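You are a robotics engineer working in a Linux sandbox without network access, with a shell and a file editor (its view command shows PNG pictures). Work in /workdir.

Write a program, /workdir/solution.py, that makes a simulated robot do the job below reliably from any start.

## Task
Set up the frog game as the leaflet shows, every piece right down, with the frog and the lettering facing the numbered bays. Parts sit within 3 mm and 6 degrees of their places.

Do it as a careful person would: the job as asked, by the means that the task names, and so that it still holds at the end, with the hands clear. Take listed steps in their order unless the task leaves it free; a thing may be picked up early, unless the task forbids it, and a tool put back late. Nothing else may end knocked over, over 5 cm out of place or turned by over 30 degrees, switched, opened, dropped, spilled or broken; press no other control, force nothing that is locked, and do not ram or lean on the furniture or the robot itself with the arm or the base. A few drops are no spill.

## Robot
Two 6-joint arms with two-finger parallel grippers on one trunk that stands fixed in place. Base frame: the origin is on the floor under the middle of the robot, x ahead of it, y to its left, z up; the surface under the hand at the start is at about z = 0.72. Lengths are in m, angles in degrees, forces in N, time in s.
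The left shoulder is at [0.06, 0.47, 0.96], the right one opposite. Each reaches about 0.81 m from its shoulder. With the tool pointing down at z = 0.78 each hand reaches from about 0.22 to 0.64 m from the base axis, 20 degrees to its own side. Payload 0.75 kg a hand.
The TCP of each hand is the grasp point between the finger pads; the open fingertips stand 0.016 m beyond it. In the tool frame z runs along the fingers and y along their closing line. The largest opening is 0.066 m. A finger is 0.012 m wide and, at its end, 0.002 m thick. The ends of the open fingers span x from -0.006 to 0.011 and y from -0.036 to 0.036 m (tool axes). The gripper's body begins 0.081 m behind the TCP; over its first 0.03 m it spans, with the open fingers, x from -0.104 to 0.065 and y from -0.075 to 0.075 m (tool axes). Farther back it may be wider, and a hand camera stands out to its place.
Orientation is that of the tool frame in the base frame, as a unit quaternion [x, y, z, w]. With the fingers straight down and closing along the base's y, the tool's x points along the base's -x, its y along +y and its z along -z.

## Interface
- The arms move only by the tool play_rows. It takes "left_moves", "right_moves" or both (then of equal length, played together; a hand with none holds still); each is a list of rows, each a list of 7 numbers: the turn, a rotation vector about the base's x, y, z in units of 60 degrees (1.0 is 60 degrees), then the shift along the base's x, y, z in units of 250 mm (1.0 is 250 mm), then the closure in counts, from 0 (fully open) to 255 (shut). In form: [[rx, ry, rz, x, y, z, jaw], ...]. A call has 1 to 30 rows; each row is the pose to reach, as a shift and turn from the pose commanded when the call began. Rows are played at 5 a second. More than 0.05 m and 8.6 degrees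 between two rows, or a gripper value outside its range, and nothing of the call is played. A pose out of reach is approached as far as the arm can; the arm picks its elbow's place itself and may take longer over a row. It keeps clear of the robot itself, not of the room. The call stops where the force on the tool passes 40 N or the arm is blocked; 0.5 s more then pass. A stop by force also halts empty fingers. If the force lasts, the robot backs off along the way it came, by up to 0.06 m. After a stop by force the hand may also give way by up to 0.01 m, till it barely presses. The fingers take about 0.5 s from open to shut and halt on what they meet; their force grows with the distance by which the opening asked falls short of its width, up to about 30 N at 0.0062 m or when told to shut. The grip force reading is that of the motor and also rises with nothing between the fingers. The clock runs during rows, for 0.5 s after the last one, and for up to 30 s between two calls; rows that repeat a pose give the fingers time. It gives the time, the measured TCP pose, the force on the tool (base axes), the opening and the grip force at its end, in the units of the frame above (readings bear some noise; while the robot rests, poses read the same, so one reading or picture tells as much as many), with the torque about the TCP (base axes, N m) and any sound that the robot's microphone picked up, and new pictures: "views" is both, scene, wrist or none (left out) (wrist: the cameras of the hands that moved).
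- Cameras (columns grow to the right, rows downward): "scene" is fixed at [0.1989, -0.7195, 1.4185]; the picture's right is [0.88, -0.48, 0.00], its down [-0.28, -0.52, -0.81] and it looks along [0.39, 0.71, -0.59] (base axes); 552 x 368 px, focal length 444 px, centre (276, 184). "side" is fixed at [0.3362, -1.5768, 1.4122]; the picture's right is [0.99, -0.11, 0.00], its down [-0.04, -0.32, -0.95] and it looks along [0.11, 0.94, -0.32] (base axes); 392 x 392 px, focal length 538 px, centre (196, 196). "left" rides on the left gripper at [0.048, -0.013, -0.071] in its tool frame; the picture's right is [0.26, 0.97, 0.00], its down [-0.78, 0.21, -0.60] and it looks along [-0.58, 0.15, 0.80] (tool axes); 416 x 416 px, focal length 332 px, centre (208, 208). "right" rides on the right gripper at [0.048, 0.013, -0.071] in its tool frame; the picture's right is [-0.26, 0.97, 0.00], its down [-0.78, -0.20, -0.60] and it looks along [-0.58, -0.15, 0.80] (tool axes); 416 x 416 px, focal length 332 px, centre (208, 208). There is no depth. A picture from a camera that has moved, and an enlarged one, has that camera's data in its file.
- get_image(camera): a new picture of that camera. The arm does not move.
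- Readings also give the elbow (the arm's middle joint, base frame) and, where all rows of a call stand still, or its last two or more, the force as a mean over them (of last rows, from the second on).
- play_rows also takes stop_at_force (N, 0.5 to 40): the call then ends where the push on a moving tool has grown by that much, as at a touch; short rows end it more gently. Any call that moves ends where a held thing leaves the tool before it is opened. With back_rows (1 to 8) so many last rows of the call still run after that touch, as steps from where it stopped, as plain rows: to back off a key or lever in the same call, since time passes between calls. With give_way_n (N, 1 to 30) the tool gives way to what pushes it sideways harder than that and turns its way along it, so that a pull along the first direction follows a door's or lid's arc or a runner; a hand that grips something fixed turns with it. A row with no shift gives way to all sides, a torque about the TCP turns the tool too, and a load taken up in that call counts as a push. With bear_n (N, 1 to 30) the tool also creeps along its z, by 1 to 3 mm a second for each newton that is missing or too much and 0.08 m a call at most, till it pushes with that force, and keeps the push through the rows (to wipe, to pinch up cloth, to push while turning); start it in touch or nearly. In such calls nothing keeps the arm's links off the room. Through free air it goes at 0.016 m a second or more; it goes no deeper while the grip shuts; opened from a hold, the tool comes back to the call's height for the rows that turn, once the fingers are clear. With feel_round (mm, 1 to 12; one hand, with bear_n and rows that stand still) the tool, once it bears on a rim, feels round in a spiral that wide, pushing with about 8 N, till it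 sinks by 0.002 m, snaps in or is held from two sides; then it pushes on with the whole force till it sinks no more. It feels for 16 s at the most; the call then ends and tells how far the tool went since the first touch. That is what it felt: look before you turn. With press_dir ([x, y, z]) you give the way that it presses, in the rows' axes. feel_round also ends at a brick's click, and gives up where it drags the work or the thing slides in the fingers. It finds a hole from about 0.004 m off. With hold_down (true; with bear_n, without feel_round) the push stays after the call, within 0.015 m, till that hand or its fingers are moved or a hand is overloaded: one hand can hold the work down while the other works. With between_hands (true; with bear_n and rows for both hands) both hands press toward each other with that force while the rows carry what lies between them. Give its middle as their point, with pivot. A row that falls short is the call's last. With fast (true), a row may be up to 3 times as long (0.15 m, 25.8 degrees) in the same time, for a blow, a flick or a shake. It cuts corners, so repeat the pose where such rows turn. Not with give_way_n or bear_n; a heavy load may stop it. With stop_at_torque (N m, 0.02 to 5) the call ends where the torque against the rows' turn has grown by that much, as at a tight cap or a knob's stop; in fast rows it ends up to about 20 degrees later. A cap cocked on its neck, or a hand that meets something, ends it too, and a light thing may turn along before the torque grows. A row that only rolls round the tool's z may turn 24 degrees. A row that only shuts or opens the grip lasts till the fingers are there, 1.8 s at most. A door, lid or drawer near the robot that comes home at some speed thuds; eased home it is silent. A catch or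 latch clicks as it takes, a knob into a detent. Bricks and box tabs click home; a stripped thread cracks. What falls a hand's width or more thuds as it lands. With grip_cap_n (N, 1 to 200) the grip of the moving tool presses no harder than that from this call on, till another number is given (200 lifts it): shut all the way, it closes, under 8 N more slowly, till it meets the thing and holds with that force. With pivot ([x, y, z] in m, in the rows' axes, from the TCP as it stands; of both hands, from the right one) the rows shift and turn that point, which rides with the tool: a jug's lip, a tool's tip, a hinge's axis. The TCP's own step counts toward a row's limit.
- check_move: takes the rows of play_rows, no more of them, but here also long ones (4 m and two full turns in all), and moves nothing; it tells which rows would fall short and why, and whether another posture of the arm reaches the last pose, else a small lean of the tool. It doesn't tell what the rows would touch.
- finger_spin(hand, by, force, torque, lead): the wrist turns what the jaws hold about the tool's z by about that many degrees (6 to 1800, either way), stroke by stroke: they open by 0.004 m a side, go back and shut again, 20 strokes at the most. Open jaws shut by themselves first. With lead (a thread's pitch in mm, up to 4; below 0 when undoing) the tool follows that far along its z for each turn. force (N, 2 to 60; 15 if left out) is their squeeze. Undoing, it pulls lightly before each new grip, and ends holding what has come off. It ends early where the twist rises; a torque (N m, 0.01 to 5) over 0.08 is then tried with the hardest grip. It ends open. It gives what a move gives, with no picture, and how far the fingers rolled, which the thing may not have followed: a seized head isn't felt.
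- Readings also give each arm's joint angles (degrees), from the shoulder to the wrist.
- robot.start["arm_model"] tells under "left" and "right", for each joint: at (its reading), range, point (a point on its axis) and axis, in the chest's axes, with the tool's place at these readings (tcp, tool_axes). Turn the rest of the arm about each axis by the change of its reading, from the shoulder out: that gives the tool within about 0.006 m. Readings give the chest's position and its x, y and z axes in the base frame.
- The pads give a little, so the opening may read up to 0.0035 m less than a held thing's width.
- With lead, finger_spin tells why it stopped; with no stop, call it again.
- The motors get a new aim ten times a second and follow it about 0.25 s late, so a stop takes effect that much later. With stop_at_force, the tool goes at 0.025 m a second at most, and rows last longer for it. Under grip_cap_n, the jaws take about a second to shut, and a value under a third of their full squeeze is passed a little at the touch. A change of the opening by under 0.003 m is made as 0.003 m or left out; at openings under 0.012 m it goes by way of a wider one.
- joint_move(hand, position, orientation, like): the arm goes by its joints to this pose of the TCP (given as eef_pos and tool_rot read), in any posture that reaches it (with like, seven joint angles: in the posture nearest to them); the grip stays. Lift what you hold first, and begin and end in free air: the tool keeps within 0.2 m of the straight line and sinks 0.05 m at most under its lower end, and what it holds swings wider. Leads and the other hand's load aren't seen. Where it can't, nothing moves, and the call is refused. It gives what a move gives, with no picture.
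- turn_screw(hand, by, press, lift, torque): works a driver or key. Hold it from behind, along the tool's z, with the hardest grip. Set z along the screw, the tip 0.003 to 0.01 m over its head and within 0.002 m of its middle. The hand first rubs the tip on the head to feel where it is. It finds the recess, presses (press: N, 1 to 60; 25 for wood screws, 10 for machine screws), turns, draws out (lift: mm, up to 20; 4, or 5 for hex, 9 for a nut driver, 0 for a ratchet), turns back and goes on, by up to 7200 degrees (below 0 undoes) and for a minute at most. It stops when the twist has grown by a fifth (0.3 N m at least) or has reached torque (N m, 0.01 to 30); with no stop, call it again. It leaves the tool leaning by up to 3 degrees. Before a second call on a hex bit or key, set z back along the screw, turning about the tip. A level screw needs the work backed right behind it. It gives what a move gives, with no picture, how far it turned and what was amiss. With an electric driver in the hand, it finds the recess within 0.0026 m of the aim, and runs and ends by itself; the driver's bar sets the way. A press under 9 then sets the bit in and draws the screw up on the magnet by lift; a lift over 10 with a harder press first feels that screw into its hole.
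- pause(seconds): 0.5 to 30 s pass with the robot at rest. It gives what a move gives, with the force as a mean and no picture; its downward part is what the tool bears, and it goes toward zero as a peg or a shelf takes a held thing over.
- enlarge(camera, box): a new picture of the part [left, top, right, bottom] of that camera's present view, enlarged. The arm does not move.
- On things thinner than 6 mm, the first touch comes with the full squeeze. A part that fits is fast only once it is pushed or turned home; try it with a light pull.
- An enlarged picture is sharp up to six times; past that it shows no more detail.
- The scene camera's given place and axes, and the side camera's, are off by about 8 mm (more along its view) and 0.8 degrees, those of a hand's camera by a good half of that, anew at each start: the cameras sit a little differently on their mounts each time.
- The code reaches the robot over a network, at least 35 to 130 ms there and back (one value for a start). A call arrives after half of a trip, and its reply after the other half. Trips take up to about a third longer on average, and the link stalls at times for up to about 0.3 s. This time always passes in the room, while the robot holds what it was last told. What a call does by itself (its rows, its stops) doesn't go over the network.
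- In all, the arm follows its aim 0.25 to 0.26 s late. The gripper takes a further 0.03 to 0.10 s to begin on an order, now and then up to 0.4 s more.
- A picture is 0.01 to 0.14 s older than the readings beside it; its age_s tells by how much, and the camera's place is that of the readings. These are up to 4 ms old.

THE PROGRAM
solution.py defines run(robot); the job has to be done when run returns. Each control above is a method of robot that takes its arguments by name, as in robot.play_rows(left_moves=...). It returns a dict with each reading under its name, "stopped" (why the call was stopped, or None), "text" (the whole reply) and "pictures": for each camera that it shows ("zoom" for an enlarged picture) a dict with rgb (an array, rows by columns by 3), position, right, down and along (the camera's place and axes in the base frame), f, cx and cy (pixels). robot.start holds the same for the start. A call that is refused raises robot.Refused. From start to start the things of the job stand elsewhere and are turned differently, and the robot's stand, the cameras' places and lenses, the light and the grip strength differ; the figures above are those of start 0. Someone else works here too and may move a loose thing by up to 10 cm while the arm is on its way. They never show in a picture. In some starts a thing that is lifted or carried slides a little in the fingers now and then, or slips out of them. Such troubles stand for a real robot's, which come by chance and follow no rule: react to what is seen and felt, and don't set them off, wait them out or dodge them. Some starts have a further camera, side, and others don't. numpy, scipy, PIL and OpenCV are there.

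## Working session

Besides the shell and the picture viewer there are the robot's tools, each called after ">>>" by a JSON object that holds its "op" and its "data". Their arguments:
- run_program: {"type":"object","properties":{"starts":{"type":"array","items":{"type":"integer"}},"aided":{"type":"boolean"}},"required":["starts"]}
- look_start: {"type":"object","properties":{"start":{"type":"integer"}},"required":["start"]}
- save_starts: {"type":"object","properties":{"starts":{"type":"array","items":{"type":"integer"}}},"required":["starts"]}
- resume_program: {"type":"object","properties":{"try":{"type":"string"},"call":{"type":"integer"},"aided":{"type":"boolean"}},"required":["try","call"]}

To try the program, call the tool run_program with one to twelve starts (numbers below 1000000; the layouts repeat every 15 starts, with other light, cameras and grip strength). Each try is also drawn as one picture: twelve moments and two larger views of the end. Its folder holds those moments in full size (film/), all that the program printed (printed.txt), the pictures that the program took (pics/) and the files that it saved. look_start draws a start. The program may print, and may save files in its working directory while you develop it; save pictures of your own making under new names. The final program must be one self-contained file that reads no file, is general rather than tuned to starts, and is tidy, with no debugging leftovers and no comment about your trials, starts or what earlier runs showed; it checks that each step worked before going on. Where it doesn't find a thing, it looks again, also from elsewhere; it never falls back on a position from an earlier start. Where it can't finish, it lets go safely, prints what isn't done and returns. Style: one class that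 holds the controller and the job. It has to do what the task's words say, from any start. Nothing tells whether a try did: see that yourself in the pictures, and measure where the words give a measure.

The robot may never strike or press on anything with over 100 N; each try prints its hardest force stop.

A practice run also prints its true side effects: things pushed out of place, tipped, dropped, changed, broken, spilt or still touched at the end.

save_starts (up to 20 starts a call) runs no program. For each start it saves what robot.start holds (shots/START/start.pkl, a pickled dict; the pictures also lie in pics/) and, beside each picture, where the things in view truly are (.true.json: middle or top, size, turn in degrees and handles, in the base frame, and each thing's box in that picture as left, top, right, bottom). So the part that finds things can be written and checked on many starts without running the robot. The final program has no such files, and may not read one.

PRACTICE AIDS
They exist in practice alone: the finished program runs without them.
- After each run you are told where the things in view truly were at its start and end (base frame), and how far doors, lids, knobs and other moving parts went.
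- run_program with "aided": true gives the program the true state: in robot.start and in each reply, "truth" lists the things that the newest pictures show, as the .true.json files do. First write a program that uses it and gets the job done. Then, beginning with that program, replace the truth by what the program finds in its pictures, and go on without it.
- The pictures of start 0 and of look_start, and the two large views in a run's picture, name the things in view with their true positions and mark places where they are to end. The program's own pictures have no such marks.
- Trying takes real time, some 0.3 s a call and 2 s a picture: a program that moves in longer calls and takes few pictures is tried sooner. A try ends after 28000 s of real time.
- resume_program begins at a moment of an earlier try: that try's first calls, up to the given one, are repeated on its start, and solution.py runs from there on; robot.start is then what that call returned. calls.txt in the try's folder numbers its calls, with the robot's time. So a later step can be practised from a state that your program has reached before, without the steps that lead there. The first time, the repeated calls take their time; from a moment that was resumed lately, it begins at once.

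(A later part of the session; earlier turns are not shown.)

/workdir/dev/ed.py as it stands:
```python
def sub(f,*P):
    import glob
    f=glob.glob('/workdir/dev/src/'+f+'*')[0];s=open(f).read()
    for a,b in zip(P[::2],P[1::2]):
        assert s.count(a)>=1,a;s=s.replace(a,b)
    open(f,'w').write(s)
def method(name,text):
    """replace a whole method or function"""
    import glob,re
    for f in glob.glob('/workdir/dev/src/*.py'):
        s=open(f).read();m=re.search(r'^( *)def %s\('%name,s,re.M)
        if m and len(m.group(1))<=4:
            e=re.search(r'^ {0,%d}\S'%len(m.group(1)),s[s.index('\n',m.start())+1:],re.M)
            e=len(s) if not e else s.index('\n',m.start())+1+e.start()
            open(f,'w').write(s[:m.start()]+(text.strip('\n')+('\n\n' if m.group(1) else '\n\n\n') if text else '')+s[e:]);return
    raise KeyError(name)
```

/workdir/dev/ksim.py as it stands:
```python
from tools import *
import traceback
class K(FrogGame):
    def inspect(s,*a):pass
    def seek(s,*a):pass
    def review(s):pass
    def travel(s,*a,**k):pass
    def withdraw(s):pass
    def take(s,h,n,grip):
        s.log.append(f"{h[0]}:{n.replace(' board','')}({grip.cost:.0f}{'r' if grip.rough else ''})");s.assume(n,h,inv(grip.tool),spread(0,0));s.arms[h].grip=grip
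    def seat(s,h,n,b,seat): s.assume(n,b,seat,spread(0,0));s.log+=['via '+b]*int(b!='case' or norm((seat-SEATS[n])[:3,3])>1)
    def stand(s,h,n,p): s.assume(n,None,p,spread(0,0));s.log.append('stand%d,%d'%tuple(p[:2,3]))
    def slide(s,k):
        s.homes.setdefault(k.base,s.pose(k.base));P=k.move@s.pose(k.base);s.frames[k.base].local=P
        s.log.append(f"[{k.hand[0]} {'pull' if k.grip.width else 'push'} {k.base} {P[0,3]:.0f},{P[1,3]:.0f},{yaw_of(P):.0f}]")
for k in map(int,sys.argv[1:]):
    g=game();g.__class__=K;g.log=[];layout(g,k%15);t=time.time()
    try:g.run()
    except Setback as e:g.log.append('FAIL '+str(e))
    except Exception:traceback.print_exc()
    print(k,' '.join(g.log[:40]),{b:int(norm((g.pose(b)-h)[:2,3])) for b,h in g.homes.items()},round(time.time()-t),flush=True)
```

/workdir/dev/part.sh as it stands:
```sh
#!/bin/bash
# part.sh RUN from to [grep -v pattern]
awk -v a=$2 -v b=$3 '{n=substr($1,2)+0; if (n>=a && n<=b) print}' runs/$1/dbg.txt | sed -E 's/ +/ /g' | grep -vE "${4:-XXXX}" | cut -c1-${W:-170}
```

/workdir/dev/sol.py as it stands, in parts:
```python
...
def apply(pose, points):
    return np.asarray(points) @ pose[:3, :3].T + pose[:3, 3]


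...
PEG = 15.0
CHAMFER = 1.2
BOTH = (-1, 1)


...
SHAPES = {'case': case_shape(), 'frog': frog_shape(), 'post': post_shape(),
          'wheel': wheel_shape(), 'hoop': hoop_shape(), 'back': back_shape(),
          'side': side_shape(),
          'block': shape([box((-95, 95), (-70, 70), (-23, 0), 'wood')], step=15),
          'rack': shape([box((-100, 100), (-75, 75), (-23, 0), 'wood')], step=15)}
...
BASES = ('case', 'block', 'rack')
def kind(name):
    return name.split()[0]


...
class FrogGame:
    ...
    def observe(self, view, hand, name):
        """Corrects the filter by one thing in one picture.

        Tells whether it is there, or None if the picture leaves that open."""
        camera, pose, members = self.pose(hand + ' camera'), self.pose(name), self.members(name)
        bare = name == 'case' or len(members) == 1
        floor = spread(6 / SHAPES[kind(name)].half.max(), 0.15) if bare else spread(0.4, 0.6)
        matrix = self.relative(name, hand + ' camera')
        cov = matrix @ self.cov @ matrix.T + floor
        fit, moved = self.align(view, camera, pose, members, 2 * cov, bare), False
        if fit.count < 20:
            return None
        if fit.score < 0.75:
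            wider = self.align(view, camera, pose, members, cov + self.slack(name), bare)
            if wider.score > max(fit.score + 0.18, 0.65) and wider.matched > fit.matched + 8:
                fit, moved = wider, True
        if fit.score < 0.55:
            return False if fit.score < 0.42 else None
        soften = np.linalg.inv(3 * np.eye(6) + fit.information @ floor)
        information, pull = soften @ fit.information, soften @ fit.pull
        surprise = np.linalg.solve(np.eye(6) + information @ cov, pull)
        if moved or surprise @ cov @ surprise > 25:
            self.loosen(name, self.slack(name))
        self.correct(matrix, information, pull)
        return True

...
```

```bash
cd /workdir && export OMP_NUM_THREADS=1; timeout 560 python3 dev/ksim.py 8 9 10 11 12 13 14 | grep -v "^The game" | sed -E 's/^([0-9]+) .*:side [12]\([0-9]*\)/\1/'; dev/part.sh 031_start168 72 87 'obs|glide'; dev/part.sh 031_start173 140 160 'obs.*(case|block|rack)'
```

```text
8 [r push block 586,-160,-109] [r push block 591,-137,-104] {'case': 18, 'block': 13} 9
9 [l pull case 488,141,120] [l push case 513,117,124] {'case': 44} 16
10 [l push rack 595,449,-103] [r push block 529,-207,-108] [l pull case 465,119,-176] {'case': 4, 'block': 103, 'rack': 26} 21
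11 [r pull case 441,26,-67] [l pull case 488,33,-78] {'case': 17} 7
12 [l pull case 377,54,-105] {'case': 5} 4
13 [r pull case 482,-81,34] {'case': 22} 5
14 [l pull case 495,79,-113] {'case': 19} 8
[72 198s] gap right 32.3 31.8
[73 202s] ADVANCE frog
[75 206s] gap right 66.0 65.8
[76 206s] TRUEMOVE frog [ 535. -474. 813.] [ 542. -471. 765.] 143.0 0
[76 206s] TAKE right frog w 41 cost 0.64 z [-0.21 -0.27 -0.94] (537.3,-482.1,735.0 y143.2)
[77 208s] gap right 57.0 56.9
[82 221s] settle right [-1.19 0.01 -1.6 ] [-0.02 -0.1 0.1 ] [ 5. 49. 72. -15. 74. 138.]
[83 223s] gap right 0 40.4
[83 223s] DRAWN [ 5. 49. 71. -15. 74. 138.] [-9.7 0.1 6.1]
[85 230s] ADVANCE frog
[85 230s] SEAT right frog case (350.6,24.2,782.0 y13.4)
[87 239s] REPLY play_rows stopped in row 11 (right hand): the held thing left the tool; the commanded pose is now the measured one {'heard': 'thud', 'stopped in row 11 (r
[87 239s] SETBACK the right arm was stopped [65.8, 0.0] set_up>advance>seat>travel>sweep>follow
[140 349s] obs #44 right post 1 True 0.86/121.0 [-0.1 -0.1 -0.1 0.2 0.4 0.3] err [ 1.9 -3.7 0.1] yaw -0.8 tilt 0 0.0s
[140 349s] ADVANCE post 2
[142 356s] gap right 66.0 65.9
[143 356s] TAKE right post 2 w 8 cost 0.0 z [-0. -0. -1.] (553.2,-243.4,742.9 y-18.3)
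[144 358s] gap right 24.0 24.1
[146 361s] obs #46 right post 2 True 0.89/116.0 [ 0.2 -0.1 3.3 -0.5 0.4 0.3] err [ 0. -5.3 0. ] yaw -2.7 tilt 0 0.0s
[147 364s] glide right [0.99 0.5 2.15] [2.5 0.4 4.1]
[148 364s] obs #47 right post 2 True 0.88/117.0 [ 0.2 -0. 1.3 -0.2 -0.1 0.4] err [-0.4 -5.2 0.1] yaw -1.9 tilt 0 0.0s
[149 368s] glide right [1.12 1.21 1.43] [1.2 0.9 2.5]
[150 370s] glide right [ 0.24 -0.36 0.1 ] [ 1.4 0. -4.7]
[150 370s] settle right [ 0.24 -0.36 0.1 ] [ 0.15 -0.09 -0.24] [25. 51. 64. 0. 65. 38.]
[151 372s] gap right 0 7.2
[152 376s] glide right [-0.05 0.19 -2.13] [ 1.3 0.4 -7.8]
[153 378s] REPLY play_rows stopped in row 6 (right hand): the held thing left the tool; the commanded pose is now the measured one {'stopped in row 6 (right hand)': 'the 
[153 378s] SETBACK the right arm was stopped [65.9, 0.0] set_up>advance>fetch>take>glide>follow
[156 383s] gap right 24.0 24.1
[157 387s] glide right [ 4.59 1.57 12.29] [ 2.2 1.1 -6.3]
[160 393s] gap right 66.0 65.9
```

```bash
cd /workdir && dev/part.sh 031_start167 312 324 'glide'; dev/part.sh 031_start172 272 288 'glide'; cat dev/view.py | head -30
```

```text
[313 785s] gap left 66.0 65.7
[314 785s] obs #97 left rack True 0.84/260.0 [ 0.1 0.1 -0. 0.3 0.4 0.4] err [4.2 2.8 0.5] yaw 0.6 tilt 0 0.1s
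[314 785s] TAKE left back board w 9 cost 1.44 z [-0.09 -0.49 -0.87] (576.3,288.8,743.0 y-100.4)
[315 787s] gap left 25.0 25.3
[317 790s] obs #98 left rack True 0.71/147.0 0.71/147.0 [-0.2 -0.7 -0.1 -0.9 0.1 -0.9] err [4.4 3.1 0.5] yaw 0.6 tilt 0 0.1s
[317 790s] obs #98 left back board None 0.54/58.0 0.57/58.0 [-1.1 0.2 0.1 0.4 -2.2 0.2] err [3.4 4.1 0.5] yaw 0.6 tilt 0 0.0s
[319 793s] obs #99 left rack True 0.66/136.0 0.65/136.0 [-0.1 -0.8 -0. -0.2 0. -0.4] err [4.5 3.2 0.5] yaw 0.6 tilt 0 0.1s
[319 793s] obs #99 left back board True 0.53/60.0 0.93/50.0 [ 5.5 2.4 0.5 -0.6 11.7 -0.3] err [9.1 0.9 0.5] yaw 1.3 tilt 0 0.1s
[319 793s] SETBACK the back board is not where it was [25.3, 65.9] set_up>advance>fetch>take>close_in>confirm
[321 796s] gap left 25.0 25.3
[324 804s] gap left 66.0 65.9
[272 664s] obs #87 left case True 0.92/140.0 [-0. -0. 0. 0.1 -0.5 -0.4] err [ 2.7 0.9 -0.1] yaw 0.3 tilt 0 0.0s
[272 664s] obs #87 left hoop 2 True 0.75/183.0 [-2. -0.1 -0.5 -0.3 -0.5 -0.3] err [2.6 1. 0.3] yaw -0.0 tilt 0 0.0s
[273 664s] obs #88 right case True 0.87/61.0 [ 0.1 0. -0.1 -0.1 0.6 0.1] err [ 2.7 0.9 -0.1] yaw 0.3 tilt 0 0.0s
[273 664s] obs #88 right hoop 2 True 0.74/131.0 0.77/140.0 [ 1.7 -4. -0.2 2.7 0.1 -3.3] err [ 3.3 1. -0.8] yaw -0.2 tilt 0 0.1s
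[273 664s] ADVANCE back board
[275 670s] obs #89 left rack True 0.78/260.0 [-0.1 0. -0.1 0.8 0.1 0. ] err [2.1 1.2 0.5] yaw -0.3 tilt 0 0.1s
[275 670s] TAKE left back board w 9 cost 0.64 z [-0.02 -0.34 -0.94] (533.0,362.1,743.0 y-93.3)
[276 672s] gap left 25.0 25.2
[279 681s] obs #90 left rack True 0.69/156.0 0.68/156.0 [ 0. -0.1 0. -0.5 0.1 -0.4] err [2.2 1.4 0.5] yaw -0.3 tilt 0 0.1s
[279 681s] obs #90 left back board None 0.48/62.0 0.55/63.0 [1.8 1.5 0. 0.3 3.4 2.2] err [3. 1.3 0.5] yaw -0.3 tilt 0 0.0s
[281 684s] obs #91 left rack True 0.64/147.0 0.64/147.0 [-0.2 -0.2 0.1 -0.3 -0.3 -0.6] err [2.2 1.5 0.5] yaw -0.2 tilt 0 0.1s
[281 684s] obs #91 left back board True 0.45/62.0 0.92/48.0 [ 5. 4.5 0.7 -1.1 11.1 -3.2] err [ 8.7 -2.5 -2.8] yaw 0.7 tilt 0 0.1s
[281 684s] SETBACK the back board is not where it was [25.2, 21.4] set_up>advance>fetch>take>close_in>confirm
[283 687s] gap left 25.0 25.2
[286 696s] gap left 66.0 65.6
[287 696s] obs #92 left case True 0.94/206.2 [ 0.1 -0. 0.1 -0.2 0.5 0.4] err [ 2.8 1. -0.1] yaw 0.3 tilt 0 0.1s
from tools import *
# view.py RUN n[:name,name | :@paint] ...   env SC scale, COLS
import os
A=[a.split(':') for a in sys.argv[2:]];V={v['n']:v for v in views(sys.argv[1]) if str(v['n']) in [a[0] for a in A]};ims=[];sc=float(os.environ.get('SC',1))
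for a in A:
    v=V[int(a[0])];g=restore(v);view=view_of(v['pic']);h=v['cam'];im=cv2.resize(v['pic']['rgb'],None,fx=sc,fy=sc,interpolation=cv2.INTER_CUBIC)
    for n in a[1].replace('_',' ').split(',') if a[1:] else []:
        if n[0]=='@': im=cv2.resize(np.dstack([view.paints[n[1:]]*255]*3).astype('u1'),None,fx=sc,fy=sc);continue
        if n in OTHER:
            for _,T,form in g.arm_parts(n,g.joints(n),g.arms[n].gap):
                for s in form.solids:
                    p=apply(inv(g.pose(h+' camera'))@T,s.hull.points)
                    if p[:,2].min()>1:cv2.polylines(im,[(cv2.convexHull(project(view,p).astype('f4'))*sc).astype(int)],1,(255,255,0),1,cv2.LINE_AA)
            continue
        if n[0]=='?': n=n[1:];print(a,g.discover(view,h,n))
        elif n[0]=='=': n=n[1:]
        else: print(a[0],n,g.observe(view,h,n))
        if n in g.known: draw(g,view,g.pose(h+' camera'),g.pose(n),g.members(n),sc,im)
    ims.append(im)
mont(ims,int(os.environ.get('COLS',4)),labels=[a[0] for a in A])
```

```bash
cd /workdir && SC=1.1 COLS=3 OMP_NUM_THREADS=1 python3 dev/view.py 031_start172 91 91:=back_board 91:@green; cat dev/src/40_track.py
```

```text
    # ----------------------------------------------------------------------- seeing

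    def outline(self, view, camera, pose, members, scene, count=260, bare=False):
        """The visible outline of things that ride on one pose, in that pose's frame.

        Bare, it is that of the first thing alone."""
        eye = camera[:3, 3]
        pixel = norm(pose[:3, 3] - eye) / view.f
        placed = [(name, pose @ local, SHAPES[kind(name)]) for name, local in members]
        pieces = []
        for name, place, form in placed[:1] if bare else placed:
            seen_from = apply(inv(place), eye)
            step = max(2.5 * pixel, norm(form.half) / 22)
            for solid in form.solids:
                if solid.paint in ALIKE and (name != 'case' or solid.paint == 'wood'):
                    pieces.append((name, place, solid.paint, *silhouette(solid, seen_from, step)))
            for hole in form.holes if seen_from[2] > 20 else ():
                pieces.append((name, place, 'hole', *rim(hole, seen_from, 4)))
        points = np.vstack([apply(place, spots) for _, place, _, spots, _ in pieces])
        normals = np.vstack([ways @ place[:3, :3].T for _, place, _, _, ways in pieces])
        sizes = [len(piece[3]) for piece in pieces]
        owners = np.repeat([piece[0] for piece in pieces], sizes)
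        paints = np.repeat([piece[2] for piece in pieces], sizes)
        seen = apply(inv(camera), points)
        pixels = project(view, seen)
        keep = np.flatnonzero(((pixels > 4) & (pixels < view.size - 4)).all(1) & (seen[:, 2] > 30))

        scene = scene + placed
        distance = norm(points[keep] - eye, axis=1)
        aside = normals[keep] * np.maximum(2.5 * distance / view.f, 0.9)[:, None]
        _, inner_owner, inner_paint = cast(scene, eye, points[keep] - 0.5 * unit(aside))
        depth, outer_owner, outer_paint = cast(scene, eye, points[keep] + aside)
        clear = (inner_paint == paints[keep]) & (depth > distance - 1.5 * norm(aside, axis=1))
        for paint, alike in ALIKE.items():
            clear &= (paints[keep] != paint) | ~np.isin(outer_paint, alike + ('vague',))
        clear = np.where(paints[keep] == 'hole', outer_owner == owners[keep], clear)
        share = np.isin(inner_owner, [name for name, _ in members]).sum() / len(points)
        keep = keep[clear & (inner_owner == owners[keep])]
        keep = keep[np.linspace(0, len(keep) - 1, min(count, len(keep))).astype(int)]
        return Record(points=apply(inv(pose), points[keep]), paints=paints[keep],
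                      normals=normals[keep] @ pose[:3, :3], share=share)

    @staticmethod
    def edge_rows(view, outline, seen):
        """The outline's pixels and normals, and how a twist moves it along those normals."""
        points = apply(seen, outline.points)
        pixels = project(view, points)
        across = outline.normals @ seen[:2, :3].T
        scale = view.f / np.maximum(points[:, 2], 1) / norm(across, axis=1)
        rows = np.c_[np.cross(outline.points, outline.normals), outline.normals] * scale[:, None]
        return pixels, unit(across), rows

    def search(self, view, outline, seen, cov):
        """The twist, likely under this covariance, at which the outline fits best."""
        values, vectors = np.linalg.eigh(cov)
        root = vectors * np.sqrt(np.maximum(values, 0))
        effect = self.edge_rows(view, outline, seen)[2] @ root
        _, sizes, axes = np.linalg.svd(effect / np.sqrt(len(effect)), full_matrices=False)
        root = root @ axes.T
        widest = project(view, apply(seen, outline.points)).std(0).max() / 3
        blurs = [blur for blur in (16, 8, 4, 2, 1) if blur <= max(1, min(sizes[0] / 2, widest))]
        guesses = np.vstack([np.zeros(6), self.random.normal(size=(900, 6)) * 1.2])
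        for blur in np.repeat(blurs, 2):
            twists = guesses @ root.T
            poses = np.tile(np.eye(4), (len(twists), 1, 1))
            poses[:, :3, :3] = Rotation.from_rotvec(twists[:, :3]).as_matrix()
            poses[:, :3, 3] = twists[:, 3:]
            merit = contrast(view, outline, seen @ poses, blur)
            best = guesses[np.argsort(-merit * np.exp(-0.006 * (guesses ** 2).sum(1)))[:20]]
            steps = self.random.normal(size=(12, 20, 6)) * np.minimum(0.35 * blur / (sizes + 1e-9), 0.4)
            guesses = np.vstack([best, *(best + steps)])
        return root @ best[0]

    def align(self, view, camera, pose, members, cov, bare=False):
        """Fits an outline to a picture, from a pose that is uncertain by this covariance."""
        scene = self.scene([name for name, _ in members])
        fit = Record(twist=np.zeros(6), score=0.0, count=0, matched=0, share=0)
        seen = inv(camera) @ pose
        outline = self.outline(view, camera, pose, members, scene, 130, bare)
        if len(outline.points) < 12:
            return fit
        twist = self.search(view, outline, seen, cov)
        blunt = max(0.5, 0.2 * view.f / norm(seen[:3, 3]))
        for reach in (9, 6, 4.5, 3.5, 3):
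            if reach in (9, 3.5):
                outline = self.outline(view, camera, pose @ exp(twist), members, scene, 260, bare)
                if len(outline.points) < 12:
                    return fit
            pixels, normals, rows = self.edge_rows(view, outline, seen @ exp(twist))
            offsets = find_edges(view, pixels, normals, outline.paints, reach * blunt + 1)
            found = ~np.isnan(offsets)
            rows, paints = rows[found], outline.paints[found]
            aims = offsets[found] + rows @ twist
            noise = blunt * np.where(paints == 'wood', 2, 1)
            for _ in range(4):
                # Blur and glare shift all the edges of one paint alike.
                scatter = np.diag(noise ** 2 + (3 * (aims - rows @ twist) / reach) ** 2)
                weighted = np.linalg.solve(scatter + (paints[:, None] == paints) * (0.4 * blunt) ** 2, rows).T
                fit.information, fit.pull = weighted @ rows, weighted @ aims
                twist = cov @ np.linalg.solve(np.eye(6) + fit.information @ cov, fit.pull)
        # Where it is dark on both sides, a missing edge says little.
        sides = pixels[:, None] + normals[:, None] * np.array([[-3], [3]])
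        murky = (sample(view.paints['black'], sides).min(1) > 0.85) & ~found
        fit.twist, fit.count, fit.share = twist, len(found) - 0.8 * murky.sum(), outline.share * (1 - murky.mean())
        fit.matched = np.exp(-((aims - rows @ twist) / (3 * noise)) ** 2).sum()
        fit.score = fit.matched / fit.count
        return fit
```

View /workdir/tmp/a.png

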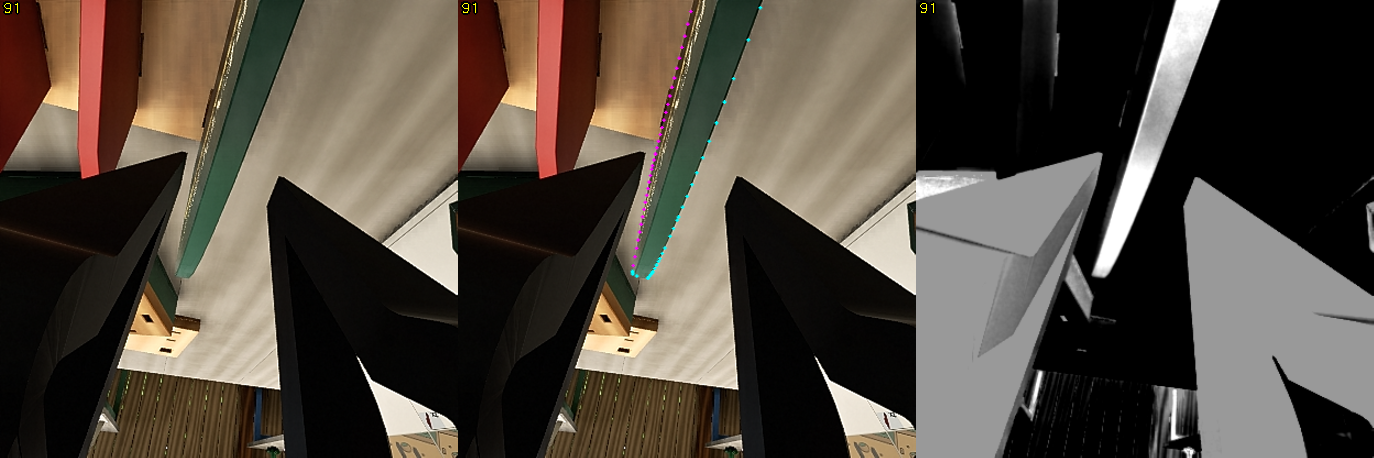

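```bash
cd /workdir && sed -n '/^def silhouette/,/^def rim/p' dev/src/10_geom.py; cat dev/replay.py; dev/part.sh 031_start171 118 131 'obs.* case'; dev/part.sh 031_start177 146 158 'obs.* case'
```

```text
def silhouette(solid, eye, step):
    """Points along a solid's outline as seen from the eye, and the outward normals there."""
    if solid.round:
        seen_from = apply(inv(solid.frame), eye) / solid.half
        across = np.linalg.svd(seen_from[None])[2][[1, 2, 0]]
        far = seen_from @ seen_from
        ring = circle(int(2 * np.pi * solid.half.mean() / step) + 3) @ across
        ring = ring * np.sqrt(abs(1 - 1 / far)) + seen_from / far
        return (apply(solid.frame, ring * solid.half),
                unit(ring / solid.half) @ solid.frame[:3, :3].T)
    facing = solid.hull.equations @ np.r_[eye, 1] > 0
    edges = solid.edges[facing[solid.edges[:, 2]] != facing[solid.edges[:, 3]]]
    start, end = solid.hull.points[edges[:, 0]], solid.hull.points[edges[:, 1]]
    lengths = norm(end - start, axis=1)
    marks = np.arange(step / 2, lengths.sum() - 1e-6, step)
    index = np.searchsorted(lengths.cumsum(), marks)
    way = unit(end - start)[index]
    points = end[index] - way * (lengths.cumsum()[index] - marks)[:, None]
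    normals = unit(np.cross(way, points - eye))
    outward = np.sign((normals * (points - solid.hull.points.mean(0))).sum(1))
    return points, normals * outward[:, None]


def rim(hole, eye, step):
# replay.py RUNPREFIX [-v]: replays the looks of each seating and compares part-vs-case with the truth
from tools import *
import re,glob,collections
TN={'frog':'iron'};R=collections.defaultdict(list);verbose='-v' in sys.argv
def rel(g,name,truth):
    T=[t for t in truth if TN.get(kind(name),kind(name)) in t['name']];C=[t for t in truth if 'game case' in t['name']]
    if not T or not C:return None
    c=apply(g.pose(name),SHAPES[kind(name)].centre);t=min(T,key=lambda t:norm(np.array(t['centre'])*1000-c))
    K=g.pose('case');return apply(inv(K),c)-apply(inv(upright(*np.array(C[0]['centre'])*1000+[0,0,31],C[0]['yaw'])),np.array(t['centre'])*1000)
for d in sorted(glob.glob('runs/'+sys.argv[1]+'*')):
    eps=[];cur=None
    for l in open(d+'/dbg.txt'):
        m=re.search(r'\] SEAT (\w+) (.*) case \(',l)
        if m:cur=(m[1],m[2],[]);eps.append(cur) if not eps or eps[-1][1]!=m[2] else 0
        elif 'WORKED' in l or 'SETBACK' in l:cur=None
        m=re.search(r'obs #(\d+)',l)
        if m and cur and int(m[1]) not in cur[2]:cur[2].append(int(m[1]))
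    need={n for e in eps for n in e[2]};V={v['n']:v for v in views(d[5:]) if v['n'] in need}
    for hand,name,ns in eps:
        if len(ns)<3:continue
        g=restore(V[ns[0]]);log_=[]
        for i,n in enumerate(ns):
            v=V[n];A=v['state']['arms'];r={}
            for h,a in A.items():r|={h+'_joint angles':np.insert(a.read,2,0),h+'_eef_pos':(links(h,a.read)[-1][:3,3]+SHOULDER[h])/1000,h+'_finger_gap':a.gap/1000,h+'_ft_force':a.force}
            g.take_readings(r);view=view_of(v['pic'])
            if i==len(ns)-2:g.loosen(name,g.slack(name)/100)
            a=g.observe(view,v['cam'],'case');b=g.observe(view,v['cam'],name);e=rel(g,name,v['truth'])
            M=g.relative(name,'case');sd=np.sqrt(np.linalg.eigvalsh((M@g.cov@M.T)[3:,3:])[-1])
            log_.append(f"#{n}{str(a)[0]}{str(b)[0]} {sd:.1f} {e.round(1) if e is not None else ''}")
            if e is not None:last=e
        R[kind(name)].append(last)
        if verbose or norm(last[:2])>2.2:print(d[-3:],name,re.sub(' +',' ',' '.join(log_)))
for k,E in R.items():E=np.array(E);print(k,len(E),'mean',E.mean(0),'sd',E.std(0),'max',norm((E-E.mean(0))[:,:2],axis=1).max().round(1))
[118 319s] obs #37 left post 1 True 0.75/95.0 [ 0.7 -0.1 -1. -1.2 -0.4 -0.3] err [-1.5 -0.7 -1. ] yaw 7.8 tilt 1 0.0s
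[119 322s] glide right [ 0.18 -2.14 -0.86] [-0.1 -0.4 3.3]
[120 322s] obs #38 left post 1 True 0.81/89.0 [ 0.5 0.4 -0.5 -0.6 0.3 -0.1] err [-1.6 -1.1 -0.9] yaw 7.0 tilt 1 0.0s
[121 322s] obs #39 right post 1 True 0.74/35.0 0.68/43.4 [-0.3 -0.3 -0.6 1.3 -0.8 0.5] err [-1.6 -0.2 -0.6] yaw 6.8 tilt 1 0.1s
[122 324s] glide right [-0.08 -2.43 -3.82] [-2.1 -2.9 3.3]
[123 326s] glide right [ 0.12 -0.11 0.08] [ 0.5 0.9 -7. ]
[123 326s] settle right [ 0.12 -0.11 0.08] [ 0.05 -0.19 -0.03] [ 55. 51. 57. 26. 50. 125.]
[128 354s] WORKED post 1 None [-2.02 -1.54 0.89 3.72 -1.03 9.47] [ 0.7 4.3 11.8]
[129 354s] obs #40 left post 1 True 0.72/72.0 0.70/81.6 [ 0.3 0.3 -2.6 -0.4 0.8 0.3] err [-2.3 1.8 -2.2] yaw 5.2 tilt 8 0.1s
[130 354s] obs #41 right post 1 True 0.65/33.8 0.71/33.6 [ 2.5 0.9 -2.8 -1. 1.2 3. ] err [-2.3 1.7 -2.3] yaw 5.2 tilt 8 0.0s
[130 354s] SETBACK the post 1 did not go in [65.7, 7.3] set_up>advance>seat
[147 367s] obs #50 left post 2 True 0.52/69.8 0.85/64.0 [-0.4 2.5 5.5 -7.5 0.1 -3.8] err [-11.1 -0.3 -12.3] yaw -0.7 tilt 1 0.1s
[148 370s] glide right [-0.46 -0.26 -0.94] [ 3.1 7.5 -6.4]
[149 370s] obs #51 left post 2 True 0.85/68.4 [-0.7 2.1 0.7 -1.3 -0.4 1.6] err [-10.9 -0.3 -11.7] yaw -0.3 tilt 7 0.0s
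[150 370s] obs #52 right post 2 True 0.62/42.2 0.67/53.6 [ 4.4 -6.1 -1. 8.8 3.3 -0.8] err [-6.5 1. -6.9] yaw 0.3 tilt 7 0.0s
[151 373s] glide right [-0.19 0.39 0.3 ] [-0.3 1.3 3.1]
[151 373s] settle right [-0.19 0.39 0.3 ] [-0.1 -0.24 0.05] [ 80. 36. 85. -36. 57. -82.]
[155 394s] WORKED post 2 None [ 0.35 -1.35 0.65 5.12 1.51 5.02] [ 0.5 2.3 15. ]
[156 394s] obs #53 left post 2 True 0.76/50.0 [-0.3 -1.2 0.7 0.4 0.5 0.4] err [ -3.6 2.3 -10. ] yaw 1.5 tilt 5 0.0s
[157 394s] obs #54 right post 2 True 0.78/39.2 [-0.1 -0.5 -0.1 -0.5 0.1 -0.3] err [ -4.3 2.1 -10.7] yaw 1.4 tilt 5 0.0s
[157 394s] SETBACK the post 2 did not go in [66.0, 7.3] set_up>advance>seat
```

```bash
cd /workdir && W=150 dev/part.sh 031_start171 100 118 'glide'; W=150 dev/part.sh 031_start171 131 146 'glide|case'; echo; W=150 dev/part.sh 031_start177 134 147 'glide'; SC=0.8 COLS=4 OMP_NUM_THREADS=1 python3 dev/view.py 031_start177 49:post_2 50:post_2 51:post_2 52:post_2
```

```text
[100 264s] obs #33 right block True 0.82/260.0 [ 0.4 -0. -0. -0.4 -0.1 -0. ] err [-2.3 2. 0.5] yaw -0.2 tilt 0 0.1s
[100 264s] TAKE right post 1 w 8 cost 1.44 z [ 0.5 0.04 -0.87] (660.8,-198.3,743.0 y4.8)
[101 266s] gap right 24.0 23.8
[104 277s] obs #34 right block True 0.72/243.0 0.72/243.0 [-0.2 -0.3 0. 0.9 0.1 0.1] err [-2.2 1.8 0.5] yaw -0.2 tilt 0 0.2s
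[104 277s] obs #34 right post 1 True 0.64/117.0 0.65/134.0 [ 4.4 -5.5 0. 3.9 3. 0.7] err [-2.1 1.3 -0.1] yaw -0.0 tilt 0 0.1s
[106 280s] obs #35 right block True 0.70/227.0 0.70/227.0 [-0.3 -0.1 0. -0. 0.1 -0.4] err [-2.2 1.6 0.5] yaw -0.3 tilt 0 0.1s
[106 280s] obs #35 right post 1 True 0.62/116.0 0.62/116.0 [-0.7 0.1 0. -0. -0.5 -0.2] err [-2.1 1.2 -0.1] yaw -0.1 tilt 0 0.1s
[107 284s] settle right [-0.44 -0.8 -1.87] [ 0.07 -0.4 -0.11] [ 28. 58. 55. -18. 41. -146.]
[108 286s] gap right 0 7.3
[110 293s] ADVANCE post 1
[110 293s] SEAT right post 1 case (368.7,92.8,782.0 y103.5)
[115 312s] obs #36 left case True 0.97/211.2 [ 0. 0. 0.1 -0.3 0.1 0. ] err [-2.2 0.5 -0. ] yaw 0.5 tilt 0 0.1s
[115 312s] obs #36 left post 1 True 0.78/107.6 [ 0.3 1.4 8.4 -1.4 -1.8 -0.4] err [-0.9 0.3 -0.2] yaw 8.7 tilt 0 0.0s
[118 319s] obs #37 left case True 0.96/255.0 [ 0. -0. 0. -0.2 0. 0.3] err [-2.4 0.3 -0. ] yaw 0.5 tilt 0 0.1s
[118 319s] obs #37 left post 1 True 0.75/95.0 [ 0.7 -0.1 -1. -1.2 -0.4 -0.3] err [-1.5 -0.7 -1. ] yaw 7.8 tilt 1 0.0s
[134 363s] ADVANCE post 1
[137 368s] obs #43 left post 1 True 0.77/74.0 [ 1.1 7.6 -3.6 -6.1 1.4 -0.4] err [-1.8 -2.6 -2.7] yaw 2.0 tilt 8 0.0s
[140 377s] obs #44 left post 1 True 0.97/92.6 [-1.3 0.1 -0.6 3.3 -1.4 2.8] err [-1.8 1.7 -0.7] yaw 1.0 tilt 1 0.0s
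[142 379s] obs #45 left post 1 True 0.95/93.4 [-1.5 -3.6 -1.6 1.2 -0.5 -2.1] err [-0.8 0.9 -0.7] yaw -0.2 tilt 4 0.0s
[143 379s] obs #46 right post 1 True 0.85/38.4 [ 1.5 0.5 1.2 -0.1 2.1 1.8] err [-2. 0.6 0.2] yaw 1.3 tilt 4 0.0s
[146 386s] settle right [ 1.68 -0.67 1.33] [0.06 0.1 0.11] [ 53. 52. 59. 36. 49. 110.]

[135 335s] ADVANCE post 2
[135 335s] SEAT right post 2 case (251.8,11.3,782.0 y1.6)
[139 349s] obs #46 left case True 0.91/140.0 [-0.1 0. -0. 0. -0.2 -0.3] err [-4.1 3.1 -0. ] yaw 0.5 tilt 0 0.0s
[139 349s] obs #46 left post 2 True 0.95/89.0 [-0.5 -0. -1. 0.4 -1.4 -0.3] err [-4.1 1.1 0. ] yaw -0.3 tilt 1 0.0s
[142 357s] obs #47 left case True 0.79/150.2 [ 0.1 0.2 -0. -0.2 -0.1 0. ] err [-4.2 3.1 -0. ] yaw 0.6 tilt 0 0.0s
[142 357s] obs #47 left post 2 True 0.85/87.6 [ 0.3 -0.7 0.5 0.9 -0.6 -0.4] err [-4.3 1.7 0.3] yaw 0.2 tilt 1 0.0s
[144 360s] obs #48 left case True 0.82/141.0 [ 0. 0.1 -0. -0.1 -0.2 0. ] err [-4.2 3.1 -0. ] yaw 0.6 tilt 0 0.0s
[144 360s] obs #48 left post 2 True 0.85/85.2 [-0.1 -0.4 0.5 0.3 -1.1 -0.8] err [-4.4 1.6 -0.3] yaw -0.4 tilt 1 0.0s
[145 360s] obs #49 right case True 0.88/49.2 [ 0.1 -0. -0. 0.1 0.2 -0.1] err [-4.2 3.1 -0. ] yaw 0.6 tilt 0 0.0s
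[145 360s] obs #49 right post 2 True 0.47/44.6 0.79/55.2 [-0.7 4.7 -5.8 -1.4 -2.6 -8.4] err [-4.4 -0.5 -9.1] yaw -5.8 tilt 1 0.0s
[147 367s] obs #50 left case True 0.93/102.0 [ 0.1 0.1 -0. 0.1 -0.1 -0. ] err [-4.2 3.1 -0. ] yaw 0.6 tilt 0 0.0s
[147 367s] obs #50 left post 2 True 0.52/69.8 0.85/64.0 [-0.4 2.5 5.5 -7.5 0.1 -3.8] err [-11.1 -0.3 -12.3] yaw -0.7 tilt 1 0.1s
49 post 2 True
50 post 2 True
51 post 2 True
52 post 2 True
```

View /workdir/tmp/a.png

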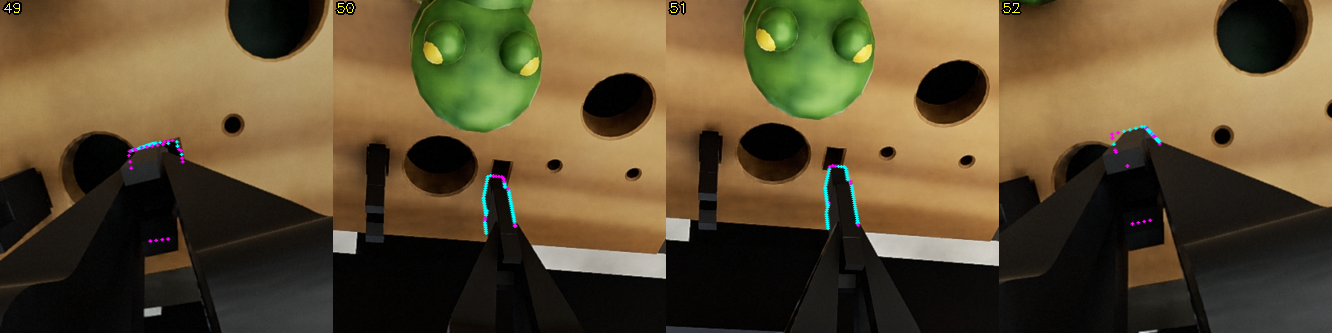

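```bash
cd /workdir && SC=0.8 COLS=4 OMP_NUM_THREADS=1 python3 dev/view.py 031_start171 36:=post_1 36:post_1 36:@black 37:post_1; cat dev/src/25_paint.py
```

```text
36 post 1 True
37 post 1 True
# ------------------------------------------------------------------------- pictures

# Paints that a picture does not tell apart from the one named.
ALIKE = {'black': ('black', 'green'), 'green': ('green', 'black', 'frog'),
         'frog': ('frog', 'green'), 'red': ('red',), 'brass': ('brass', 'yellow'),
         'yellow': ('yellow', 'brass', 'wood'), 'wood': ('wood', 'brass', 'yellow')}


def ramp(values, low, high):
    return np.clip((values - low) / (high - low), 0, 1)


def paint_maps(rgb):
    """For each paint, how much every pixel looks like it, from 0 to about 1."""
    logs = np.log(cv2.GaussianBlur(rgb, (0, 0), 0.6) + 12)
    red, green, blue = logs.transpose(2, 0, 1)
    light = logs.max(2)
    warm = ramp(red - green, -0.15, -0.03) * ramp(red - green, 0.95, 0.7)
    return {'red': ramp(red - green, 0.35, 0.85) * ramp(green - blue, 0.7, 0.35),
            'frog': ramp(green - red, -0.05, 0.25) * ramp(green - blue, 0.1, 0.5),
            'green': np.maximum(ramp(green - red, 0, 0.35) * ramp(green - blue, 0.9, 0.5),
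                                0.6 * ramp(light, 4.4, 3.6)),
            'black': 1.3 * ramp(light, 5.2, 3.5) * ramp(light - logs.min(2), 1.2, 0.45),
            'brass': ramp(green - blue, 0.3, 1.1) * ramp(red - green, -0.2, -0.03),
            'yellow': ramp(green - blue, 0.15, 0.5) * warm,
            'wood': ramp((green - blue) * (1 + ramp(light, 5.48, 5.58)), 0.08, 0.38)
            * warm * ramp(light, 3.6, 4.4),
            'hole': 1.8 * ramp(light, 5.45, 3.2)}


def view_of(picture):
    rgb = picture['rgb'].astype(np.float32)
    return Record(rgb=cv2.GaussianBlur(rgb, (0, 0), 0.7), paints=paint_maps(rgb), blurred={},
                  f=picture['f'], centre=np.array([picture['cx'], picture['cy']]) - 0.5,
                  size=np.array(rgb.shape[1::-1]))


def project(view, points):
    return points[..., :2] / np.maximum(points[..., 2:], 1) * view.f + view.centre


def sample(image, pixels):
    return cv2.remap(image, pixels.astype(np.float32), None, cv2.INTER_LINEAR,
                     borderMode=cv2.BORDER_REPLICATE)


def contrast(view, outline, poses, blur):
    """For each pose before the camera, how well the paints end at the outline."""
    rotations = poses[:, :3, :3].transpose(0, 2, 1)
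    points = outline.points @ rotations + poses[:, None, :3, 3]
    aside = outline.normals @ rotations * (points[..., 2:] * (1.2 * blur + 0.5) / view.f)
    inner, outer = project(view, points - aside), project(view, points + aside)
    shown = ((inner > 0) & (inner < view.size)).all(2)
    total = np.zeros(len(poses))
    for paint in set(outline.paints):
        if (paint, blur) not in view.blurred:
            view.blurred[paint, blur] = cv2.GaussianBlur(view.paints[paint], (0, 0), blur)
        image, mine = view.blurred[paint, blur], outline.paints == paint
        steps = sample(image, inner[:, mine]) - sample(image, outer[:, mine])
        total += (np.clip(steps, -0.1, 0.4) * shown[:, mine]).sum(1)
    return total / len(outline.paints)


def find_edges(view, pixels, normals, paints, reach):
    """How far along each normal its paint ends, in pixels; NaN where it does not."""
    steps = np.arange(-np.ceil(reach) - 3, np.ceil(reach) + 3.1, 0.5)
    lines = pixels[:, None] + normals[:, None] * steps[:, None]
    colours = sample(view.rgb, lines)
    painted = np.zeros(lines.shape[:2])
    for paint in set(paints):
        painted[paints == paint] = sample(view.paints[paint], lines[paints == paint])
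    slope = norm(colours[:, 6:-4] - colours[:, 4:-6], axis=2)
    before, peak, after = slope[:, :-2], slope[:, 1:-1], slope[:, 2:]
    drop = painted[:, 1:-11] - painted[:, 11:-1]
    steps = steps[6:-6]
    merit = ((peak >= before) & (peak > after) & (peak > 5) & (drop > 0.2)) * (
        np.minimum(drop, 0.6) * peak ** 0.3 * np.exp(-0.7 * (steps / reach) ** 2))
    best = np.arange(len(merit)), merit.argmax(1)
    curve = np.minimum(before[best] - 2 * peak[best] + after[best], -1e-6)
    found = steps[best[1]] + 0.25 * (before[best] - after[best]) / curve
    return np.where(merit[best] > 0, found, np.nan)
```

View /workdir/tmp/a.png

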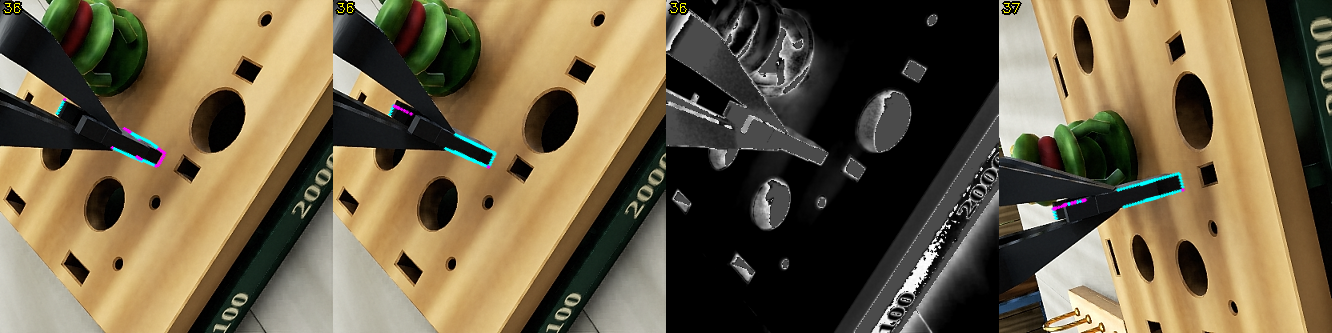

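```bash
cd /workdir && export OMP_NUM_THREADS=1; timeout 280 python3 dev/replay.py 031 | cut -c1-200 | tail -14; cat > tmp/e.py <<'EOF'
import sys; sys.path.insert(0,'dev')
from ed import *
sub('10',"""    facing = solid.hull.equations @ np.r_[eye, 1] > 0
    edges = solid.edges[facing[solid.edges[:, 2]] != facing[solid.edges[:, 3]]]
""","""    heights = solid.hull.equations @ np.r_[eye, 1]
    edges = solid.edges[heights[solid.edges[:, 2:]].prod(1) < 0]
""","""    return points, normals * outward[:, None]
""","""    # At a grazing angle, a flat face mirrors its surroundings and does not show its paint.
    faces = edges[index, 2:]
    sharp = solid.hull.equations[faces, :3].prod(1).sum(1) < 0.5
    plain = ~sharp | (heights[faces].max(1) > GRAZING * norm(points - eye, axis=1))
    return points[plain], (normals * outward[:, None])[plain]
""")
sub('20',"CHAMFER = 1.2\n","CHAMFER = 1.2\nGRAZING = 0.17\n")
sub('45',"""        if fit.score < 0.75:
            wider""","""        # Right at the fingers, too little shows of a part to seek it farther afield.
        if fit.score < 0.75 and (name in BASES or norm(apply(pose, SHAPES[kind(name)].centre) - camera[:3, 3]) > 185):
            wider""")
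EOF
python3 tmp/e.py;  timeout 280 python3 dev/replay.py 031 | cut -c1-200 | tail -14
```

```text
168 back board #105TT 1.0 [ 0.5 0.3 -0.4] #106TN 1.0 [ 0.4 0.7 -0.3] #107TT 0.6 [ 1.2 0.7 -0.8] #108TT 0.7 [ 0.9 0.6 -0.3] #109NT 3.9 [0.2 2.2 0.8]
176 post 2 #49TT 1.1 [ 1.4 0.2 -0.6] #50TT 0.5 [ 0.8 -0.1 0.2] #51TT 0.7 [0.4 0.5 0.1] #52TT 0.3 [ 0.6 2.3 -0.9]
177 post 2 #46TT 1.0 [ 1.3 -0.3 0. ] #47TT 0.7 [ 0.7 -0.4 0.4] #48TT 0.7 [ 0.8 -0.4 -0.2] #49TT 3.6 [ 2.3 -0.5 -3.3] #50TT 3.0 [ 1.6 -4. -8.7] #51TT 2.6 [ 1.7 -4.1 -8.2] #52TT 0.7 [ 1.5 -2.6 -6.8]
frog 10 mean [-0.12  0.07  0.43] sd [0.31 0.34 0.33] max 1.0
post 22 mean [ 0.09  0.1  -0.02] sd [0.64 0.91 1.59] max 3.0
wheel 11 mean [ 0.02 -0.01  0.12] sd [0.51 0.37 0.17] max 1.1
hoop 22 mean [ 0.15 -0.07 -0.31] sd [0.69 0.68 0.45] max 2.4
back 11 mean [-0.2   0.22  0.04] sd [0.44 0.78 0.57] max 2.0
side 22 mean [-0.11  0.08  0.14] sd [0.41 0.79 0.41] max 1.6
169 post 2 #47TT 1.4 [0.6 1.2 0.5] #48TT 0.7 [ 1.3 2.5 -0.3] #49TT 0.7 [ 1.3 2.5 -0.4] #50TN 0.7 [ 1.3 2.3 -0.4]
176 post 2 #49TT 1.1 [ 1.3 -0. -0.4] #50TT 0.5 [ 0.8 -0.3 0.3] #51TT 0.8 [0.3 0.5 0.3] #52TT 3.1 [ 1.1 2.6 -3.3]
frog 10 mean [-0.13  0.07  0.43] sd [0.31 0.34 0.33] max 1.0
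post 22 mean [0.19 0.34 0.23] sd [0.6  0.89 0.96] max 2.5
wheel 11 mean [ 0.01 -0.02  0.11] sd [0.5  0.38 0.17] max 1.1
hoop 22 mean [ 0.2  -0.13 -0.38] sd [0.66 0.75 0.58] max 2.3
back 11 mean [ 0.07  0.1  -0.13] sd [0.42 0.52 0.29] max 1.1
side 22 mean [-0.08  0.12  0.08] sd [0.44 0.83 0.42] max 1.9
```

```bash
cd /workdir && export OMP_NUM_THREADS=1; SC=0.8 COLS=4 python3 dev/view.py 031_start169 47:post_2 48:post_2 49:post_2 50:post_2; cp tmp/a.png tmp/b.png;  SC=0.8 COLS=4 python3 dev/view.py 031_start176 49:post_2 51:post_2 52:=post_2 52:post_2; python3 -c "
import cv2,numpy as np
cv2.imwrite('tmp/a.png',np.vstack([cv2.imread('tmp/b.png'),cv2.imread('tmp/a.png')]))"
```

```text
47 post 2 True
48 post 2 True
49 post 2 True
50 post 2 None
49 post 2 True
51 post 2 True
52 post 2 True
```

View /workdir/tmp/a.png

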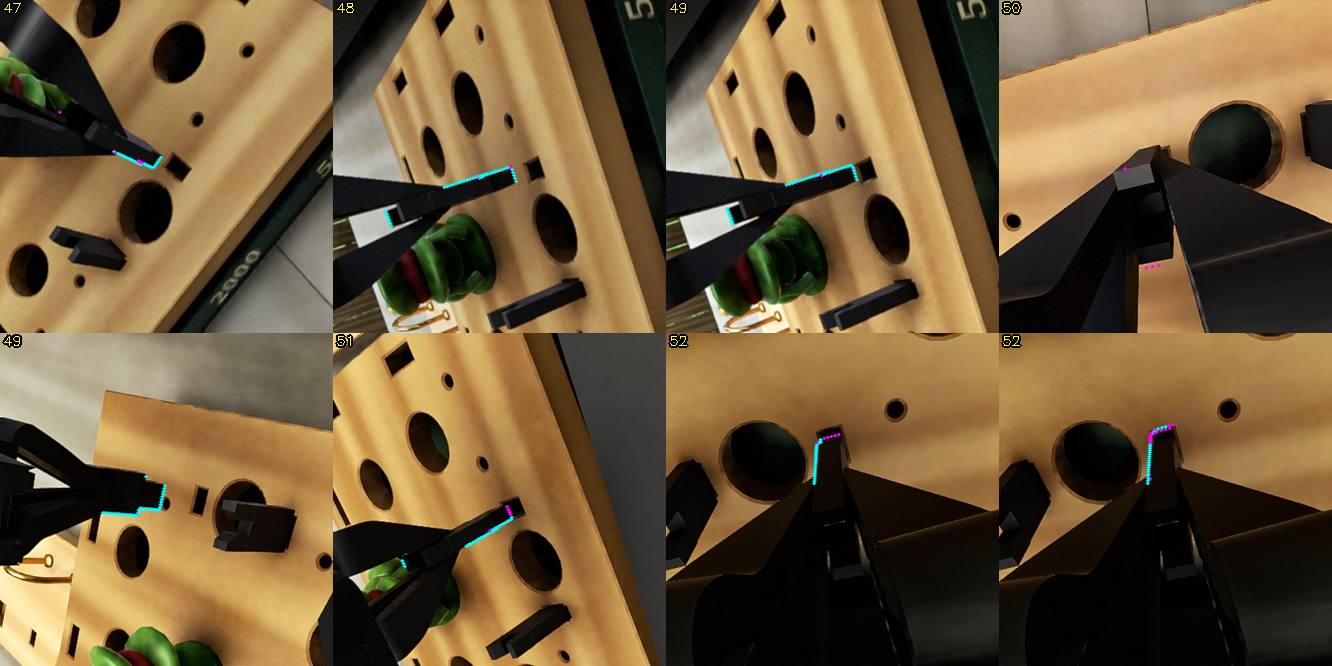

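```bash
cd /workdir && sed -n '/^def rim/,$p' dev/src/10_geom.py; ls -d runs/02[1-9]* runs/030* | tr '\n' ' '
```

```text
def rim(hole, eye, step):
    """The same for the dark inside of a chamfered hole, round or square."""
    if len(hole) == 3:
        flat = circle(max(8, int(2 * np.pi * hole[2] / step)))
        points = flat * hole[2]
    else:
        flat = np.repeat(circle(4), 5, axis=0)
        along = np.tile(np.linspace(-0.65, 0.65, 5), 4)[:, None]
        points = (flat + flat[:, [1, 0, 2]] * along) * [*hole[2:], 0]
    points = points + [*hole[:2], 0]
    view = eye - points
    chamfer_hidden = (view * flat).sum(1) > view[:, 2]
    points = points + CHAMFER * np.where(chamfer_hidden[:, None], flat, [0, 0, -1])
    normals = unit(np.cross(np.cross([0, 0, 1], flat), view))
    return points, normals * np.sign((normals * flat).sum(1))[:, None]


runs/021_start122 runs/021_start125 runs/021_start127 runs/021_start132 runs/021_start133 runs/021_start134 runs/022_start121 runs/022_start124 runs/022_start126 runs/022_start129 runs/022_start137 runs/022_start147 runs/022_start149 runs/024_start137 runs/025_start137 runs/026_start150 runs/026_start153 runs/026_start160 runs/026_start161 runs/027_start150 runs/028_start102 runs/028_start150 runs/028_start161 runs/028_start165 runs/029_start150 runs/030_start150 
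```

```bash
cd /workdir && sed -n '/^def box_distance/,/^def silhouette/p' dev/src/10_geom.py
```

```text
def box_distance(points, half):
    """Signed distance from a box about the origin."""
    beyond = np.abs(points) - half
    return norm(np.maximum(beyond, 0), axis=-1) + np.minimum(beyond.max(-1), 0)


def hit(solid, eyes, rays):
    """How far each ray runs before it enters the solid."""
    if solid.round:
        start = apply(inv(solid.frame), eyes) / solid.half
        way = rays @ solid.frame[:3, :3] / solid.half
        a, b = (way * way).sum(1), (way * start).sum(1)
        root = b * b - a * ((start * start).sum(1) - 1)
        return np.where((root > 0) & (b < 0), (-b - np.sqrt(np.abs(root))) / a, np.inf)
    slope = rays @ solid.planes[:, :3].T + 1e-12
    reach = -(eyes @ solid.planes[:, :3].T + solid.planes[:, 3]) / slope
    enter = np.where(slope < 0, reach, -np.inf).max(1)
    leave = np.where(slope > 0, reach, np.inf).min(1)
    return np.where((enter < leave) & (enter > 0), enter, np.inf)


def cast(scene, eyes, targets):
    """Distance, owner and paint of what the rays towards the targets meet first."""
    eyes = np.broadcast_to(eyes, targets.shape)
    rays = unit(targets - eyes)
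    depth = np.full(len(rays), np.inf)
    owner, paint = np.full((2, len(rays)), '', object)

    def passing(start, way, centre, radius):
        offset = centre - start
        along = np.maximum((offset * way).sum(1), 0)
        return np.flatnonzero((offset * offset).sum(1) - along ** 2 < radius ** 2)

    for name, pose, form in scene:
        near = passing(eyes, rays, apply(pose, form.centre), norm(form.half))
        start, way = apply(inv(pose), eyes[near]), rays[near] @ pose[:3, :3]
        for solid in form.solids if len(near) else ():
            some = passing(start, way, solid.frame[:3, 3], norm(solid.half))
            if len(some):
                reach = hit(solid, start[some], way[some])
                first = reach < depth[near[some]]
                index = near[some[first]]
                depth[index], owner[index], paint[index] = reach[first], name, solid.paint
    return depth, owner, paint


def silhouette(solid, eye, step):
```

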